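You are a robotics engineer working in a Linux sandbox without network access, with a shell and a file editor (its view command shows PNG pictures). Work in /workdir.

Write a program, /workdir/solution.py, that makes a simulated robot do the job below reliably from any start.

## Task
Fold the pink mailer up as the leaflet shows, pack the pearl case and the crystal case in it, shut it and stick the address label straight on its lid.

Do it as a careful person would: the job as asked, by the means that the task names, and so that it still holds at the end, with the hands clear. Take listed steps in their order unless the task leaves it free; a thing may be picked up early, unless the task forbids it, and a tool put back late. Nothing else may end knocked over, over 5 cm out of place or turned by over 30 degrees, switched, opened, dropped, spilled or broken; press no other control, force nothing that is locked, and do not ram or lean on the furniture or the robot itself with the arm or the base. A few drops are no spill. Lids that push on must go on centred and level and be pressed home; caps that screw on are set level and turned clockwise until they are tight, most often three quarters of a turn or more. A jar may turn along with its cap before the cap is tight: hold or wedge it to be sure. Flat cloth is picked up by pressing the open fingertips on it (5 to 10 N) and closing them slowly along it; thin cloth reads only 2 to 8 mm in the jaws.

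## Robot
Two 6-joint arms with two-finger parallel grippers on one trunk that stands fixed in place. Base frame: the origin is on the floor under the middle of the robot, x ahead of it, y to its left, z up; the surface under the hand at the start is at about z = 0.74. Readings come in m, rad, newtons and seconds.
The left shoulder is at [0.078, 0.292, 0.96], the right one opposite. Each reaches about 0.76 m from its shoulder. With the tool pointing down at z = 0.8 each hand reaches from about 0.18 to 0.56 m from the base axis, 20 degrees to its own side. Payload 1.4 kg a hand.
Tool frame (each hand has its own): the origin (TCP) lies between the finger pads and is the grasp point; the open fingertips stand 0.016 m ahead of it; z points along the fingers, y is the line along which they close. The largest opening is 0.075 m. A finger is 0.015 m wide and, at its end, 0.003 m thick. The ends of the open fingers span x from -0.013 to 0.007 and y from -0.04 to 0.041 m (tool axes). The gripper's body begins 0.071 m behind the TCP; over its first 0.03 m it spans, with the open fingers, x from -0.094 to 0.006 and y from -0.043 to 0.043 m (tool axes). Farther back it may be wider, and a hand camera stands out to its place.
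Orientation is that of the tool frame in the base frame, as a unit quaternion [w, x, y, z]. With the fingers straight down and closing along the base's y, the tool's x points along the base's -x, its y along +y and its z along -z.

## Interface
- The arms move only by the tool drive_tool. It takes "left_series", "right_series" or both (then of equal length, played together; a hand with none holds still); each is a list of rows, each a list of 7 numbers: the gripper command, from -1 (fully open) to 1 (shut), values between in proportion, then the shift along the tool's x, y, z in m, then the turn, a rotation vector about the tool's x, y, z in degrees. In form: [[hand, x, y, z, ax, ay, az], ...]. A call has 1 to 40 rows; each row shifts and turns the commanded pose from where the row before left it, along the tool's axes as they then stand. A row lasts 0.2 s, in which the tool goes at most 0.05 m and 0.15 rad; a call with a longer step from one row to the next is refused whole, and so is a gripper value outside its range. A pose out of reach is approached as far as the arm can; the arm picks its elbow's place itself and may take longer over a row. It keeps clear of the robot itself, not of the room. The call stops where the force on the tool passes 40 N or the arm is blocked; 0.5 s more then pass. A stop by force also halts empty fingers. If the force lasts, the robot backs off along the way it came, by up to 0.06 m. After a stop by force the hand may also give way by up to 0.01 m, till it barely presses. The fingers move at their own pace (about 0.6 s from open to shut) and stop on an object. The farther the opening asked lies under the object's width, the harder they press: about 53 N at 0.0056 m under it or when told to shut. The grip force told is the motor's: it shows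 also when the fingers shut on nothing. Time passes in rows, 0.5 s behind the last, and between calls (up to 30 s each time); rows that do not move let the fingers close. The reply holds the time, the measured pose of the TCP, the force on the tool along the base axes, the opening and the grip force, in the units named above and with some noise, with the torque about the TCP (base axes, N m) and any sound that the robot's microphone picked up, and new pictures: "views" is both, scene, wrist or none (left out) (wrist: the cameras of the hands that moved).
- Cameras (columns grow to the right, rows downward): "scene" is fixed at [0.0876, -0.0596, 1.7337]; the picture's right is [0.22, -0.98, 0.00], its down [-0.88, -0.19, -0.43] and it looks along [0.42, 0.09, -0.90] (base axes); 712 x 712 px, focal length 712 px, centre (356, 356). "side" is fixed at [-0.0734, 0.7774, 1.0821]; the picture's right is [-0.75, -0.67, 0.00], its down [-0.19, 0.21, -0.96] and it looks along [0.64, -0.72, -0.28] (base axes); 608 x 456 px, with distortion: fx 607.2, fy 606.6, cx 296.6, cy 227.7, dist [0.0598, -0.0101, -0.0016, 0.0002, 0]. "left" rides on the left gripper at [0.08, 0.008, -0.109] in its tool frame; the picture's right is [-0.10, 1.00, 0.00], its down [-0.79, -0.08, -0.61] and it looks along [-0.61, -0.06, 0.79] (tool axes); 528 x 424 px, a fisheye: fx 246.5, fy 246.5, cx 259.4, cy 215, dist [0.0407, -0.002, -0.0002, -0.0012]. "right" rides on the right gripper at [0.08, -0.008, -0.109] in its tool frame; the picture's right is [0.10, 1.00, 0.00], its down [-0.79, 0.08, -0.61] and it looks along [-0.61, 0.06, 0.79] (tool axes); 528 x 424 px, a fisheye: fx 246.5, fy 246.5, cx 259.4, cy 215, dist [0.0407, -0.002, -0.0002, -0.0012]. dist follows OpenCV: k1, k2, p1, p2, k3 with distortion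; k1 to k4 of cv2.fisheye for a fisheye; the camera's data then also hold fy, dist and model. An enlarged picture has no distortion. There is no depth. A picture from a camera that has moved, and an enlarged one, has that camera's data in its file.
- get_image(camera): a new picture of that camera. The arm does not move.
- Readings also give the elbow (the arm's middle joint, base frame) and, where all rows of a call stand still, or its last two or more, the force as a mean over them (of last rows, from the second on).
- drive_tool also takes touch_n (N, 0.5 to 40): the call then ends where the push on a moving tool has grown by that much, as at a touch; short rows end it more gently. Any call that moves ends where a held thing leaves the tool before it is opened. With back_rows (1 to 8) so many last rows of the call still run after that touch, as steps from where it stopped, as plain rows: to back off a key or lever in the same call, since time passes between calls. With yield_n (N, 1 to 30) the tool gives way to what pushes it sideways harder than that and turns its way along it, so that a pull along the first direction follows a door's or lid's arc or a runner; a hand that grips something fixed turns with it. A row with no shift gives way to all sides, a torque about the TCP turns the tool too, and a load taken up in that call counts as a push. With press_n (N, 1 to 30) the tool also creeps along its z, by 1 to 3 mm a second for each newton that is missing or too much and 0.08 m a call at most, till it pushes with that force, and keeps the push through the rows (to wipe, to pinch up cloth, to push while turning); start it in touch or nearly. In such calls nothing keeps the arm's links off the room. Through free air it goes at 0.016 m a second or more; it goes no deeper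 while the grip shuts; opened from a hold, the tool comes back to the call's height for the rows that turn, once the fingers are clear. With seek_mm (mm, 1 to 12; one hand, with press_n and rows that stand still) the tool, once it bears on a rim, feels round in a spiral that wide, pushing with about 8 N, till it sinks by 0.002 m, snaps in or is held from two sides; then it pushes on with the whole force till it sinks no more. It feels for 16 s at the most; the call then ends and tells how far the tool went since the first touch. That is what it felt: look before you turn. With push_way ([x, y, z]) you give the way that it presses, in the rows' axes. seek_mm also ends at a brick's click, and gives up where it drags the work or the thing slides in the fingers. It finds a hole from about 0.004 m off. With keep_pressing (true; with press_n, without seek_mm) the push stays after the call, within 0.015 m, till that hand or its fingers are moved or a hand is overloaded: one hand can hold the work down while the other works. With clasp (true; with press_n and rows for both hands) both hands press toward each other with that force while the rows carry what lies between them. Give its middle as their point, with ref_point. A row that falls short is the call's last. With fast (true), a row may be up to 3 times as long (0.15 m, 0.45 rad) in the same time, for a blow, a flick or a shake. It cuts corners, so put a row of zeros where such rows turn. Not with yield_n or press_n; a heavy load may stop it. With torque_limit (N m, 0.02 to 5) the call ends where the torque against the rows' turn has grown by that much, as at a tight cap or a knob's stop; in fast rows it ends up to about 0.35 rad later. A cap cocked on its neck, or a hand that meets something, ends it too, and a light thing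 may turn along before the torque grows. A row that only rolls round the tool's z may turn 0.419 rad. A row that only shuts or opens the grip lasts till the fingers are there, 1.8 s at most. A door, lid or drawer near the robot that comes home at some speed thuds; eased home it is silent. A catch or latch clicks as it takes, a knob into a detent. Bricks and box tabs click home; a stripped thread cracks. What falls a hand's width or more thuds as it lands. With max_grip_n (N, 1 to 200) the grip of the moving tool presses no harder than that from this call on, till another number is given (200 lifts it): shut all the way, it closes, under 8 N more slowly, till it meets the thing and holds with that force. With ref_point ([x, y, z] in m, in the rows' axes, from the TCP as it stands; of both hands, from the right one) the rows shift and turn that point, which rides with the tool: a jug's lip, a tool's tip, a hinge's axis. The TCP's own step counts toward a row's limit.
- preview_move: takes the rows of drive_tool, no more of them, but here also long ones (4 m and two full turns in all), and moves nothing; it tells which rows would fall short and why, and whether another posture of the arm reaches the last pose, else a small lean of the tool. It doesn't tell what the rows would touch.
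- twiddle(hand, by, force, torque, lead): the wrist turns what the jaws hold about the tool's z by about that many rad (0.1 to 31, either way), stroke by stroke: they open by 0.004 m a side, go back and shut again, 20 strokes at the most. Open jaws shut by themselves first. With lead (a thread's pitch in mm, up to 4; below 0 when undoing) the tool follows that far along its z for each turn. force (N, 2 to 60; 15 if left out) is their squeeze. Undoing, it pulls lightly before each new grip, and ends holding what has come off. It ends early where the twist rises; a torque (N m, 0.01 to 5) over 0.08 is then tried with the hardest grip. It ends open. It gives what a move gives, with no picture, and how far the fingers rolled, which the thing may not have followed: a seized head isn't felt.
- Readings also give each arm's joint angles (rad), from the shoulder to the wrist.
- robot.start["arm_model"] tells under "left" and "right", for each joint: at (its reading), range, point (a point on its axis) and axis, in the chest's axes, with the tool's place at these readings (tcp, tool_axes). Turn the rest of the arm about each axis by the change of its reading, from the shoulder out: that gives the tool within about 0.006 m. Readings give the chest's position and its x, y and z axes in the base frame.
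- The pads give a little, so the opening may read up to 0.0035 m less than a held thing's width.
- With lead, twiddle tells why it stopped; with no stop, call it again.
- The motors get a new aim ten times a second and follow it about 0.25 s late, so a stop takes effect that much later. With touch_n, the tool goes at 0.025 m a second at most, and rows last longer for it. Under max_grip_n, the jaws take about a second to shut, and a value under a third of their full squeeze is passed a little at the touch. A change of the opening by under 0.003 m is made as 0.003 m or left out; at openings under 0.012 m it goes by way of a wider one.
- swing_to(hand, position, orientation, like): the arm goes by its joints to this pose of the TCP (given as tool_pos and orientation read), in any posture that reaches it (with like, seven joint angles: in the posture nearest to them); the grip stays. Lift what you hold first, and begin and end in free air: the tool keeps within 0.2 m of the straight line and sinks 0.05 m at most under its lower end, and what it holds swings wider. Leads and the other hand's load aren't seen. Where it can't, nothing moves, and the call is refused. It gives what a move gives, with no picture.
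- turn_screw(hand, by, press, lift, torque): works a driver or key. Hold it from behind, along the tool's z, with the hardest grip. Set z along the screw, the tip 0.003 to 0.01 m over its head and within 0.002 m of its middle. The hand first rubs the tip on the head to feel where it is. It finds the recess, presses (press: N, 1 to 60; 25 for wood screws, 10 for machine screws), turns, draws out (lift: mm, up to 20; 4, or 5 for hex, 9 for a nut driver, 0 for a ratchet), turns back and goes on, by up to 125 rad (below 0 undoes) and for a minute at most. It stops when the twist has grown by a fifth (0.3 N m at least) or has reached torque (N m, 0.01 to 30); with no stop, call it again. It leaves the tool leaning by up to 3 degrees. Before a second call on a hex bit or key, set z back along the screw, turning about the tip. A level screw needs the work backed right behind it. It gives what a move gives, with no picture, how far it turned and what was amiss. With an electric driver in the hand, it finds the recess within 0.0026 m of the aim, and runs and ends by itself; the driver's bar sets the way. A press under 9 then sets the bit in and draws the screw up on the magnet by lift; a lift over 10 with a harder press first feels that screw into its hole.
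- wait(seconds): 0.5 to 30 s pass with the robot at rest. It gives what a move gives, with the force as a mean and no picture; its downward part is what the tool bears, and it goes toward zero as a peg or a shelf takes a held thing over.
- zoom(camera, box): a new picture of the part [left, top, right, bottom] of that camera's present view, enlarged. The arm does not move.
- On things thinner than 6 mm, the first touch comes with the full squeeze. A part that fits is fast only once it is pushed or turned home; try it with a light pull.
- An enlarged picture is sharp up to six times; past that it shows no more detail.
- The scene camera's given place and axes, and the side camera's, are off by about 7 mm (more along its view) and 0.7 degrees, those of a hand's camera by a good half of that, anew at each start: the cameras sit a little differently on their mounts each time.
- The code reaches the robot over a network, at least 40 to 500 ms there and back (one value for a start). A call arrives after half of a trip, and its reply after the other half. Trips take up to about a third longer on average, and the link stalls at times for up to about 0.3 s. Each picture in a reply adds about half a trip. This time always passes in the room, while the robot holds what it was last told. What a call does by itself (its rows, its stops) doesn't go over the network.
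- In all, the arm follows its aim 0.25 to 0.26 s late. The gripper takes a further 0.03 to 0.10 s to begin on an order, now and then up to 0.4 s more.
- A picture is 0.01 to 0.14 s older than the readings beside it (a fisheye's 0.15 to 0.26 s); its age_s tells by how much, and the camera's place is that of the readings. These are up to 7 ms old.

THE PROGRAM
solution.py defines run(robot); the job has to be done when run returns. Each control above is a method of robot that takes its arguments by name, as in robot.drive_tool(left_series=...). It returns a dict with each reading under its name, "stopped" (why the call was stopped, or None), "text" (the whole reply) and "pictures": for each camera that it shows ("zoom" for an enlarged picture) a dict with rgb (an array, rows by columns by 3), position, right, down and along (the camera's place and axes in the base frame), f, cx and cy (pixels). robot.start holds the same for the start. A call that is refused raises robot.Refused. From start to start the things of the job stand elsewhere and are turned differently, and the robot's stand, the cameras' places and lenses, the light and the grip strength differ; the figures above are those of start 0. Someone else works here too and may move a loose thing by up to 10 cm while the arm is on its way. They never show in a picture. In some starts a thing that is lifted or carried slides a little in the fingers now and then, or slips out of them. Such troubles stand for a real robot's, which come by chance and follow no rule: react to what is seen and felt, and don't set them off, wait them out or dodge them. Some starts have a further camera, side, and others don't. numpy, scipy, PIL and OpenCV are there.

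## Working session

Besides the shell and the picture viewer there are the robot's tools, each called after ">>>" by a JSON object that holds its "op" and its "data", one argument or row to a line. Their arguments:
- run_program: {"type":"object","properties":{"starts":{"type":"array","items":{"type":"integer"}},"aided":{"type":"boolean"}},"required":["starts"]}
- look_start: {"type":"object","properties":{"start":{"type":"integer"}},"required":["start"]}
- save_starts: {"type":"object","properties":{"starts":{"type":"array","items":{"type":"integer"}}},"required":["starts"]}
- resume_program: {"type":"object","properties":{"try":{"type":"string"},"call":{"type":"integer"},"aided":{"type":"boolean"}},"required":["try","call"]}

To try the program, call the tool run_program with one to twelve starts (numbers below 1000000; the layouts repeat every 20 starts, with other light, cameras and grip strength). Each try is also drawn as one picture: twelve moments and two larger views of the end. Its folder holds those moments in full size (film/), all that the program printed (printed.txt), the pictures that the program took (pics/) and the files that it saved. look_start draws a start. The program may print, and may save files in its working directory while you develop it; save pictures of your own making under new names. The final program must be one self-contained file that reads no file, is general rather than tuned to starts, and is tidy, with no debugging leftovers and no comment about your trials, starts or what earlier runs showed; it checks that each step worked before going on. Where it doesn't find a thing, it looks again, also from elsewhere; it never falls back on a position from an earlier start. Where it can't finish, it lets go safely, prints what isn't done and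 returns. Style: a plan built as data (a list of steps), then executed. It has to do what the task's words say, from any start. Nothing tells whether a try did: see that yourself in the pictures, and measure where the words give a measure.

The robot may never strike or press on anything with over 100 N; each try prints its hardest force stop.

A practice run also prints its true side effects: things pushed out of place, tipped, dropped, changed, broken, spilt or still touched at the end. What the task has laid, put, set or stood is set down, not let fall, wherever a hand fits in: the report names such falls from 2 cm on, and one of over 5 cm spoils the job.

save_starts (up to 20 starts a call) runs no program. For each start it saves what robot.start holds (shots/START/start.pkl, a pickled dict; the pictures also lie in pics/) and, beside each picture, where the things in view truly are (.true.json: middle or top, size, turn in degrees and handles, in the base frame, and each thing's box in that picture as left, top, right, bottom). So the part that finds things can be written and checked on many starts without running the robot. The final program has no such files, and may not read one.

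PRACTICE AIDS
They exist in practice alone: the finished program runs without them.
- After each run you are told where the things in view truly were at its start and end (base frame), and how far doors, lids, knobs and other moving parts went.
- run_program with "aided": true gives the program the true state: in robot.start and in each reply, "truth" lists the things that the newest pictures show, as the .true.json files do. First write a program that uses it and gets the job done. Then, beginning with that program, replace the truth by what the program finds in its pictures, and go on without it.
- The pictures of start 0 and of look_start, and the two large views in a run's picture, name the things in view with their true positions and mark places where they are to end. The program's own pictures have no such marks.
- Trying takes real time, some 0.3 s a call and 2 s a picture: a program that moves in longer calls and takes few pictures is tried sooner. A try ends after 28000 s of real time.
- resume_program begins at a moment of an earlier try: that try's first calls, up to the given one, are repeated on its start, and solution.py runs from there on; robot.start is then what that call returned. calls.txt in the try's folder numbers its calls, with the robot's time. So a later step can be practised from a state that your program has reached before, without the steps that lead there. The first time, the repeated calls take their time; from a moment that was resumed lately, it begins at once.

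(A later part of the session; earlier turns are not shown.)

```bash
cd /workdir/dev; for l in 1 10 16; do tail -3 /tmp/dry$l/log.txt | cut -c1-200; done
```

```text
[38]     . l L -113,72,-12 e -6,-0,-13 F 0.9,-0.5,0.5 g30  | box 82,70,1 -13 t0 
[38]     . l L -113,72,-12 e -6,-0,-13 F 0.9,-0.5,0.5 g30  | box 82,70,1 -13 t0 
[38] Traceback line 324, in play < line 1309, in go < line 1570, in go_ < line 1288, in perform < line 1505, in bend < line 1614, in run sol.Trouble: a pose lies out of the left arm's reach
[44]     . l L -114,72,-12 e -6,0,-12 F 0.4,-0.5,1.0 g30  | box 1,-82,1 -18 t0 
[44]     . l L -114,72,-12 e -6,0,-12 F 0.4,-0.5,1.0 g30  | box 1,-82,1 -18 t0 
[44] Traceback line 324, in play < line 1309, in go < line 1570, in go_ < line 1288, in perform < line 1505, in bend < line 1614, in run sol.Trouble: a pose lies out of the left arm's reach
[19]     . r R 175,-1,-12 e 2,-1,-13 F -0.3,-0.1,0.3 g30  | box 0,0,1 0 t0 
[19]     . r R 175,-1,-12 e 2,-1,-13 F -0.3,-0.1,0.3 g30  | box 0,0,1 0 t0 
[19] Traceback line 324, in play < line 1309, in go < line 1570, in go_ < line 1288, in perform < line 1505, in bend < line 1614, in run sol.Trouble: a pose lies out of the right arm's reach
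```

```bash
cd /workdir; ls dev; wc -l dev/*.py; cat dev/a_core.py
```

```text
a_core.py
aims.pkl
attic
b_rig.py
beam.pkl
bld
c_flat.py
clr.py
d_cal.py
dry
dryall
e_card.py
f_see.py
g_room.py
lg
m_moves.py
mont
n_cases.py
off.py
p_job.py
t1.py
t_bm.py
x_truth.py
y_dev.py
  238 dev/a_core.py
  167 dev/b_rig.py
  123 dev/c_flat.py
   47 dev/clr.py
  127 dev/d_cal.py
   66 dev/e_card.py
   23 dev/f_see.py
   75 dev/g_room.py
  350 dev/m_moves.py
   37 dev/n_cases.py
   14 dev/off.py
  329 dev/p_job.py
    6 dev/t1.py
   13 dev/t_bm.py
    1 dev/x_truth.py
   82 dev/y_dev.py
 1698 total
"""Fold the pink mailer, pack the two cases in it, shut it and label it."""
import re
from collections import namedtuple

import cv2
import numpy as np
from scipy.ndimage import distance_transform_edt, map_coordinates
from scipy.optimize import least_squares
from scipy.spatial import cKDTree
from scipy.spatial.transform import Rotation

HANDS = ('left', 'right')
OTHER = {'left': 'right', 'right': 'left'}
SIGN = {'left': 1, 'right': -1}             # each hand's side along the base's y
SIDE = {'left': -1, 'right': 1}             # and along the mailer's x
TABLE = 0.74
X, Y, UP = np.eye(3)
DOWN = np.diag([-1.0, 1.0, -1.0])
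TIP = np.array([0.001, 0.0, 0.016])         # middle of the fingers' ends, tool frame
OPENING = 0.075
GIVE = (0.017, 0.04, 0.085, 0.137)          # sag of shoulder, elbow and wrist joints, rad per m of the hand's overhang
SERVO = 1 / np.array([300, 300, 300, 16, 16, 10])                   # how far a joint's reading gives, rad per N m
FLEX = np.array([0.0017, 0.0017, 0.004, 0.0085, 0.0137, 0.0137])    # and how far it gives unread


class Trouble(Exception):
    """A step that could not be done."""


# ---------------------------------------------------------------- small geometry

def rot(vector):
    return cv2.Rodrigues(np.asarray(vector, float))[0]


def rotvec(matrix):
    return Rotation.from_matrix(matrix).as_rotvec()


def turn(axis, degrees):
    return rot(np.radians(degrees) * np.asarray(axis, float))


def unit(vector):
    vector = np.asarray(vector, float)
    return vector / (np.linalg.norm(vector, axis=-1, keepdims=True) + 1e-12)


def heading(degrees):
    return np.array([np.cos(np.radians(degrees)), np.sin(np.radians(degrees)), 0.0])


def wrap(degrees, period=360.0):
    return (degrees + period / 2) % period - period / 2


def stance(body, tilt=0.0, lean=0.0):
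    """Fingers down with the gripper's body toward `body`, then its back end tilted toward `lean`."""
    return turn(heading(lean + 90), tilt) @ turn(UP, body) @ DOWN


def placed(pose):
    """Origin and axes of things that lie on the table at (x, y, turn in degrees)."""
    pose = np.asarray(pose, float)
    c, s = np.cos(np.radians(pose[..., 2])), np.sin(np.radians(pose[..., 2]))
    axes = np.stack([c, -s, 0 * c, s, c, 0 * c, 0 * c, 0 * c, 0 * c + 1], -1).reshape(c.shape + (3, 3))
    return pose * [1, 1, 0] + TABLE * UP, axes


def in_room(pose, points):
    """Points of a thing's own frame in the base frame, for one pose of it or for many."""
    origin, axes = placed(pose)
    return origin[..., None, :] + np.asarray(points, float) @ np.swapaxes(axes, -1, -2)


def orthonormal(matrix):
    u, _, v = np.linalg.svd(matrix)
    return u @ v


# ---------------------------------------------------------------- arms

class Arm:
    """Closed-form kinematics of one arm, with the joint offsets found by calibration.

    A posture is (azimuth, upper arm's slope, forearm's slope, wrist's slope, side tilt, roll).
    """

    def __init__(self, model, chest):
        used = [0, 1, 3, 4, 5, 6]
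        points = np.array(model['point'])[used] + chest
        axes = unit(np.array(model['axis'])[used])
        tool = orthonormal(np.array(model['tool_axes']).T)
        tcp = np.array(model['tcp']) + chest
        self.foot = np.r_[points[0, :2], points[1, 2]]
        wrist = points[5] + axes[5] * ((points[4] - points[5]) @ axes[5])
        self.lengths = np.linalg.norm(np.diff([self.foot, *points[1:4], wrist], axis=0), axis=1)
        self.hand = tool.T @ (tcp + tool @ TIP - wrist)
        self.home = self.posture(tcp + tool @ TIP, tool)
        across = heading(np.degrees(self.home[0]) + 90)
        pitch = -np.sign(axes[1:4] @ across)
        slopes = np.diag([np.sign(axes[0, 2]), 0, 0, 0, 0, np.sign(axes[5] @ tool[:, 2])])
        slopes[1:4, 1:4] = np.tril(np.ones((3, 3))) * pitch
        tilted = turn(axes[4], 1.0) @ tool
        slopes[4, 4] = np.sign(self.posture(wrist + tilted @ self.hand, tilted)[4] - self.home[4])
        self.to_joints = np.linalg.inv(slopes)
        self.at = np.array(model['at'])[used]
        self.range = np.array(model['range'])[used]
        self.offsets, self.lean = np.zeros(6), np.eye(3)
        self.stated = self.mount = None     # the hand camera's place and axes in the tool frame: as given, as found

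    def chain(self, posture):
        """Shoulder, elbow, wrist joint, wrist centre, fingertip, and the tool's axes."""
        g = np.asarray(posture, float)
        c, s = np.cos(g)[..., None], np.sin(g)[..., None]
        out = np.concatenate([c[..., 0, :], s[..., 0, :], 0 * c[..., 0, :]], -1)
        across = np.cross(UP, out)
        points = [self.foot + self.lengths[0] * out]
        for i in (1, 2, 3):
            along = c[..., i, :] * out + s[..., i, :] * UP
            points.append(points[-1] + self.lengths[i] * along)
        z = c[..., 4, :] * along + s[..., 4, :] * across
        x0 = s[..., 3, :] * out - c[..., 3, :] * UP
        x = c[..., 5, :] * x0 + s[..., 5, :] * np.cross(z, x0)
        axes = np.stack([x, np.cross(z, x), z], -1)
        return points + [points[-1] + axes @ self.hand], axes

    def pose(self, posture):
        points, axes = self.chain(posture)
        return points[-1], axes

    def posture(self, tip, axes):
        """The posture for a fingertip pose; NaN where the arm is too short."""
        wrist = tip - axes @ self.hand - self.foot
        out = unit(wrist * [1, 1, 0])
        z = axes[..., 2]
        slope = np.arctan2(z[..., 2], (z * out).sum(-1))
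        tilt = np.arcsin(np.clip((z * np.cross(UP, out)).sum(-1), -1, 1))
        x0 = np.sin(slope)[..., None] * out - np.cos(slope)[..., None] * UP
        roll = np.arctan2((axes[..., 0] * np.cross(z, x0)).sum(-1), (axes[..., 0] * x0).sum(-1))
        r0, upper, fore, link = self.lengths
        r = (wrist * out).sum(-1) - r0 - link * np.cos(slope)
        h = wrist[..., 2] - link * np.sin(slope)
        d = np.hypot(r, h)
        with np.errstate(invalid='ignore'):
            first = np.arctan2(h, r) + np.arccos((upper ** 2 + d ** 2 - fore ** 2) / (2 * upper * d))
            second = np.arctan2(h, r) - np.arccos((fore ** 2 + d ** 2 - upper ** 2) / (2 * fore * d))
        return np.stack([np.arctan2(out[..., 1], out[..., 0]), first, second, slope, tilt, roll], -1)

    def margin(self, posture):
        """How far (rad) the joints are from their ends; negative if out of reach."""
        joints = self.at + (posture - self.home) @ self.to_joints.T
        room = np.minimum(joints - self.range[:, 0], self.range[:, 1] - joints)
        return np.nan_to_num(room, nan=-1.0).min(-1)

    def error(self, posture):
        """How far the true posture is from the one read: the offsets, and the sag under the hand's weight."""
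        points, axes = self.chain(posture)
        centre = points[-1] + axes @ [-0.01, 0, -0.11]
        out = unit((points[0] - self.foot) * [1, 1, 0])
        pitch = np.cumsum([-give * ((centre - points[i]) * out).sum(-1) for i, give in enumerate(GIVE[:3])], 0)
        side = GIVE[3] * np.cross(centre - points[3], -UP) * np.cross(unit(points[3] - points[2]), np.cross(UP, out))
        return self.offsets + np.stack([0 * pitch[0], *pitch, side.sum(-1), 0 * pitch[0]], -1)

    def pose_at(self, posture):
        """The true fingertip pose when this posture is read."""
        tip, axes = self.pose(posture + self.error(posture))
        return self.foot + (tip - self.foot) @ self.lean.T, self.lean @ axes

    def read_at(self, tip, axes):
        """The posture that is read at this true fingertip pose."""
        posture = self.posture(self.foot + (tip - self.foot) @ self.lean, self.lean.T @ axes)
        return posture - self.error(posture - self.error(posture))

    def give(self, posture, push, softness):
        """How far the posture gives when the fingertip pushes with this force and torque."""
        (tip, axes), (tips, turned) = self.pose(posture), self.pose(posture + 1e-5 * np.eye(6))
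        slopes = np.c_[tips - tip, rotvec(turned @ axes.T)] / 1e-5
        to_posture = np.linalg.inv(self.to_joints)
        return to_posture @ (softness * (to_posture.T @ slopes @ push))

    def arc(self, begin, end, step=0.09):
        """Fingertip poses on the way between two poses when all joints turn evenly."""
        begin, end = self.posture(*begin), self.posture(*end)
        count = int(np.nan_to_num(np.abs(end - begin).max()) / step) + 1
        return self.pose(begin + np.linspace(0, 1, count + 1)[1:, None] * (end - begin))


# ---------------------------------------------------------------- cameras

CELL = 0.005
GRID = np.stack(np.broadcast_arrays(np.arange(-0.1, 0.95, CELL)[:, None], np.arange(-0.75, 0.75, CELL), TABLE), -1)


class View:
    """A picture with its camera's pose and lens."""

    def __init__(self, picture):
        self.rgb = picture['rgb']
        self.size = np.array(self.rgb.shape[1::-1])
        self.position = np.array(picture['position'], float)
        self.axes = orthonormal(np.array([picture['right'], picture['down'], picture['along']], float).T)
        self.focal = np.array([picture['f'], picture.get('fy', picture['f'])], float)
        self.centre = np.array([picture['cx'], picture['cy']], float)
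        self.model = picture.get('model')
        self.dist = picture.get('dist')

    def lens(self, local):
        """Pixels of points that are given in the camera's frame."""
        if self.model == 'fisheye':
            radius = np.hypot(local[..., 0], local[..., 1])
            angle = np.arctan2(radius, local[..., 2])
            bent = angle * (1 + sum(k * angle ** (2 * i + 2) for i, k in enumerate(self.dist)))
            flat = local[..., :2] * (bent / np.maximum(radius, 1e-9))[..., None]
        else:
            flat = local[..., :2] / np.maximum(local[..., 2:], 1e-3)
            if self.model:
                k1, k2, p1, p2, k3 = self.dist
                a, b = flat[..., 0], flat[..., 1]
                r2 = np.minimum(a * a + b * b, 1.5)
                gain = 1 + k1 * r2 + k2 * r2 ** 2 + k3 * r2 ** 3
                flat = np.stack([a * gain + 2 * p1 * a * b + p2 * (r2 + 2 * a * a),
                                 b * gain + p1 * (r2 + 2 * b * b) + 2 * p2 * a * b], -1)
        return flat * self.focal + self.centre

    def project(self, points):
        return self.lens((np.asarray(points) - self.position) @ self.axes)

    def sample(self, image, pixels):
        flat = np.clip(pixels - 0.5, -9, 9999).astype(np.float32)
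        return cv2.remap(image, flat[..., 0], flat[..., 1], cv2.INTER_LINEAR, borderValue=0)

    def inside(self, pixels, border=4):
        return ((pixels > border) & (pixels < self.size - border)).all(-1)

    def from_above(self, image, height=0.0):
        """An image of this view laid on the map's grid, this high over the table."""
        return self.sample(image, self.project(GRID + height * UP))
```

```bash
cd /workdir; cat dev/b_rig.py dev/g_room.py
```

```text
# ---------------------------------------------------------------- moving the arms

Aim = namedtuple('Aim', 'tip axes gap push rows', defaults=(None, None, None, None, 1))
FREE = np.zeros(6)


def push(force, lever=(0, 0, 0)):
    """Force and torque at the fingertips' middle for a force that acts this far from it."""
    return np.r_[force, np.cross(lever, force)]


def completed(aim, before):
    """The aim with all that it leaves open taken from the aim before it."""
    return Aim(*(old if new is None else new for old, new in zip(before, aim)))


class Rig:
    """Moves the fingertips through true poses, keeps track of the commands and takes the pictures."""

    def __init__(self, robot):
        self.robot = robot
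        self.reading = {}
        self.note(robot.start)
        chest = np.array([0.0, 0.0, robot.start['chest position'][2]])
        self.arms = {h: Arm(robot.start['arm_model'][h], chest) for h in HANDS}
        self.lenses = {name: View(picture) for name, picture in robot.start['pictures'].items()}
        self.fixed = {}     # a fixed camera's true place, and the turn that its given axes are off by
        self.aim, self.command, self.trim, self.adrift = {}, {}, {}, set()
        for h, arm in self.arms.items():
            view, (tip, axes) = self.lenses[h], self.read(h)
            arm.stated = arm.mount = (axes.T @ (view.position - tip), axes.T @ view.axes)
            self.restart(h, self.gap(h))

    def note(self, reply):
        self.reading.update({k: v for k, v in reply.items() if k != 'pictures'})
        return reply

    def restart(self, hand, gap):
        """Take the hand's present pose as its aim, as the robot does after a stop."""
        self.command[hand], self.trim[hand] = self.read(hand), np.zeros(6)
        self.aim[hand] = Aim(*self.where(hand), gap, FREE)
        self.adrift.add(hand)

    def read(self, hand):
        w, x, y, z = self.reading[hand + '_orientation']
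        axes = Rotation.from_quat([x, y, z, w]).as_matrix()
        return np.array(self.reading[hand + '_tool_pos']) + axes @ TIP, axes

    def posture(self, hand):
        return self.arms[hand].posture(*self.read(hand))

    def where(self, hand):
        return self.arms[hand].pose_at(self.posture(hand))

    def gap(self, hand):
        return self.reading[hand + '_finger_gap']

    def force(self, hand):
        return np.array(self.reading[hand + '_ft_force'])

    def sweep(self, frames, step, swing):
        """One aim a row for each hand that the frames name."""
        now = {h: self.aim[h] for h in HANDS if any(h in frame for frame in frames)}
        tracks = {h: [] for h in now}
        for frame in frames:
            goals = {h: completed(frame.get(h, Aim()), now[h]) for h in now}
            legs = {h: (goal.tip - now[h].tip, rotvec(goal.axes @ now[h].axes.T), goal.push - now[h].push)
                    for h, goal in goals.items()}
            needs = [np.linalg.norm(part) / most - 1e-6 for leg in legs.values() for part, most in zip(leg, (step, swing, 6))]
            count = int(np.ceil(max(needs + [goal.rows for goal in goals.values()])))
            for h, (shift, spin, rise) in legs.items():
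                tracks[h] += [Aim(now[h].tip + shift * t, rot(spin * t) @ now[h].axes, goals[h].gap, now[h].push + rise * t)
                              for t in np.arange(1, count + 1) / count]
            now = goals
        return tracks

    def play(self, ways, step=0.03, swing=0.11, rest=0, carrying=False, **options):
        """Lead each hand through its list of aims, all in step. Returns why they stopped early, if they did."""
        frames = [{h: way[i] for h, way in ways.items() if i < len(way)} for i in range(max(map(len, ways.values())))]
        tracks = self.sweep(frames + [{}] * rest, step, swing)
        for h, track in tracks.items():
            postures = self.arms[h].read_at(np.array([t.tip for t in track]), np.array([t.axes for t in track]))
            if self.arms[h].margin(postures).min() < 0.004:
                raise Trouble(f'a pose lies out of the {h} arm\'s reach')
        while any(tracks.values()):
            before = dict(self.aim)
            series = {h + '_series': self.rows(h, track[:40]) for h, track in tracks.items()}
            reply = self.note(self.robot.drive_tool(**series, **options))
            stop = reply['stopped'] or ('approached as far as' in reply['text'] and 'it fell short')
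            if not stop:
                tracks = {h: track[40:] for h, track in tracks.items()}
                continue
            for h in HANDS if reply['stopped'] else [h for h in tracks if h + ' hand out of reach' in reply['text']]:
                self.restart(h, self.aim[h].gap)
            row = re.search(r'stopped in row (\d+)', reply['text'])
            if carrying or not row or 'held thing left' not in reply['text']:
                return stop
            ahead = {h: [before[h]] + tracks.get(h, [before[h]] * max(map(len, tracks.values()))) for h in HANDS}
            tracks = self.sweep([dict(zip(HANDS, pair)) for pair in zip(*ahead.values())][int(row[1]) - 1:], 0.04, 0.12)
        return None

    def settle(self, hand):
        """Make up for what the joints' friction leaves of the last move."""
        for _ in range(3):
            if np.linalg.norm(self.where(hand)[0] - self.aim[hand].tip) > 0.0006:
                lag = self.arms[hand].read_at(*self.aim[hand][:2]) - self.posture(hand)
                self.trim[hand] = np.clip(self.trim[hand] + lag, -0.04, 0.04)
                self.play({hand: [Aim()]}, rest=2)

    def travel(self, ways, **options):
        """Swing hands through free air along their lists of aims."""
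        self.trim.update({h: np.zeros(6) for h in ways})
        stop = self.play(ways, step=0.04, swing=0.12, **options)
        if stop:
            raise Trouble(f'a hand was held up on its way: {stop}')
        for h in self.adrift & set(ways):
            self.anchor(h)

    def direct(self, hand, goal):
        """The aims that lead to a goal with all joints turning evenly."""
        return [Aim(*pose, goal.gap, FREE) for pose in zip(*self.arms[hand].arc(self.aim[hand][:2], goal[:2]))]

    def anchor(self, hand):
        """Give the hand its present command anew as an absolute pose, since a stop leaves it unknown."""
        tip, axes = self.command[hand]
        x, y, z, w = Rotation.from_matrix(axes).as_quat().tolist()
        self.note(self.robot.swing_to(hand=hand, position=(tip - axes @ TIP).tolist(), orientation=[w, x, y, z],
                                      like=list(self.reading[hand + '_joint angles'])))
        self.adrift.discard(hand)

    def rows(self, hand, track):
        arm, rows = self.arms[hand], []
        for aim in track:
            posture = arm.read_at(aim.tip, aim.axes)
            tip, axes = arm.pose(posture + self.trim[hand] + arm.give(posture, aim.push, SERVO + FLEX))
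            old_tip, old_axes = self.command[hand]
            shift = old_axes.T @ (tip - axes @ TIP - old_tip + old_axes @ TIP)
            grip = np.clip(1 - 2 * aim.gap / OPENING, -1, 1)
            rows.append([float(v) for v in (grip, *shift, *np.degrees(rotvec(old_axes.T @ axes)))])
            self.command[hand], self.aim[hand] = (tip, axes), aim
        return rows

    def camera(self, name):
        """A camera's true place, its true axes and the axes that the robot gives for it."""
        if name in HANDS:
            arm, (tip, axes) = self.arms[name], self.where(name)
            return tip + axes @ arm.mount[0], axes @ arm.mount[1], self.read(name)[1] @ arm.stated[1]
        lens = self.lenses[name]
        position, error = self.fixed.get(name, (lens.position, np.eye(3)))
        return position, error @ lens.axes, lens.axes

    def see(self, name, points=None, border=10):
        """A new view of a camera, put where the camera truly is; with points, enlarged round them. None if they are out of it."""
        if points is None:
            picture = self.note(self.robot.get_image(camera=name))['pictures'][name]
        else:
            lens, (position, axes, _) = self.lenses[name], self.camera(name)
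            pixels = lens.lens((np.reshape(points, (-1, 3)) - position) @ axes)
            low, high = np.maximum(pixels.min(0) - border, 0), np.minimum(pixels.max(0) + border, lens.size)
            if (high - low).min() < border:
                return None
            picture = self.note(self.robot.zoom(camera=name, box=[int(v) for v in (*low, *high)]))['pictures']['zoom']
        view, (position, axes, given) = View(picture), self.camera(name)
        view.position, view.axes = position, axes @ given.T @ view.axes
        return view


# ---------------------------------------------------------------- the room that the hands have

Block = namedtuple('Block', 'pose size foot', defaults=(0.0,))
BEAM = [Block((0.085, 0, 0), (0.17, 0.86, 0.085), 0.06), Block((0.0, 0, 0), (0.18, 0.3, 0.6))] + [
    Block((0.078, y, 0), (0.09, 0.1, 0.15), 0.14) for y in (-0.292, 0.292)]
HULL = np.array(  # balls that fill the hand: x, y, z from the fingertips' middle, radius (mm), and which finger they ride on
    [(85, 0, -134, 20, 0), (40, 0, -138, 9, 0), (-43, 0, -125, 30, 0), (-43, 0, -190, 34, 0)]
    + [(x, side * 35, z, 15, 0) for side in (-1, 1) for x, z in ((-3, -98), (-44, -98), (-84, -93))]
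    + [(x, side * y, z, r, side) for side in (-1, 1) for x, y, z, r in (
        (1, 1, -4, 5), (1, 3, -24, 7), (-20, 3, -24, 6), (-2, 7, -48, 11), (-44, 7, -52, 10), (-4, 14, -76, 15), (-82, 14, -78, 16))], float)
BALLS = HULL[:, 3] / 1000
FINGERTIPS = HULL[:, 2] > -10
LEAN_BACK = 0.4     # how far things that stand on the table give way per m of height; the leaflet leans back by more


def hull(tips, axes, gaps):
    """The middles of the hand's balls."""
    local = HULL[:, :3] / 1000 + np.asarray(gaps)[..., None, None] / 2 * HULL[:, 4:] * Y
    return tips[..., None, :] + local @ np.swapaxes(axes, -1, -2)


def apart(arms, poses):
    """How far the two hands and wrists are from each other at these poses: {hand: (tips, axes, gaps)}."""
    balls = []
    for hand, (tips, axes, gaps) in poses.items():
        (_, _, joint, wrist, _), _ = arms[hand].chain(arms[hand].posture(tips, axes))
        motor = unit(np.cross(wrist - joint, np.cross(UP, wrist - arms[hand].foot)))
        balls.append(np.concatenate([hull(tips, axes, gaps), np.stack([joint, wrist, wrist + 0.07 * motor], -2)], -2))
    radii = np.r_[BALLS, 0.038, 0.036, 0.036]
    gaps = np.linalg.norm(balls[0][..., None, :] - balls[1][..., None, :, :], axis=-1) - radii[:, None] - radii
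    return np.nan_to_num(gaps, nan=1.0).min((-1, -2))


def from_blocks(blocks, points):
    """How far points are from the nearest of these upright blocks; negative inside."""
    least = np.full(points.shape[:-1], 1.0)
    for pose, size, foot in blocks:
        origin, axes = placed(pose)
        out = np.abs((points - origin) @ axes - (foot + size[2] / 2) * UP) - np.array(size) / 2
        least = np.minimum(least, np.linalg.norm(np.maximum(out, 0), axis=-1) + np.minimum(out.max(-1), 0))
    return least


def depth_in(mask):
    """How far each cell of the map lies inside the mask; negative outside."""
    return (distance_transform_edt(mask) - distance_transform_edt(~mask)) * CELL


def on_map(chart, points):
    return map_coordinates(chart, np.moveaxis(points[..., :2] - GRID[0, 0, :2], -1, 0) / CELL, order=1, mode='nearest')


def disc(radius):
    return cv2.getStructuringElement(cv2.MORPH_ELLIPSE, (2 * int(radius / CELL) + 1,) * 2)


class Room:
    """A map of the bare table top, and the things on it that must not be touched."""

    def __init__(self, views, mailer, feeder):
        self.feeder = feeder
        bare = np.any([view.from_above(Colours(view).wood) > 0.5 for view in views], 0).astype(np.uint8)
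        bare = cv2.morphologyEx(bare, cv2.MORPH_OPEN, disc(0.005))
        corners = (in_room(mailer, np.c_[OUTLINE, 0 * OUTLINE[:, 0]]) - GRID[0, 0])[:, 1::-1] / CELL
        blank = cv2.fillPoly(np.zeros_like(bare), [corners.round().astype(np.int32)], 1)
        _, parts = cv2.connectedComponents(bare | cv2.dilate(blank, disc(0.005)) | (from_blocks([feeder], GRID) < 0.02))
        top = cv2.morphologyEx((parts == parts[blank > 0][0]).astype(np.uint8), cv2.MORPH_CLOSE, disc(0.045)) > 0
        self.top = depth_in(top)
        self.open = depth_in(top | (GRID[..., 0] < 0.3))

    def clearance(self, points):
        """How far points are from the feeder, from the robot's body and from whatever else stands on the table."""
        return np.minimum(from_blocks(BEAM + [self.feeder], points), on_map(self.open, points) + LEAN_BACK * (points[..., 2] - TABLE))
```

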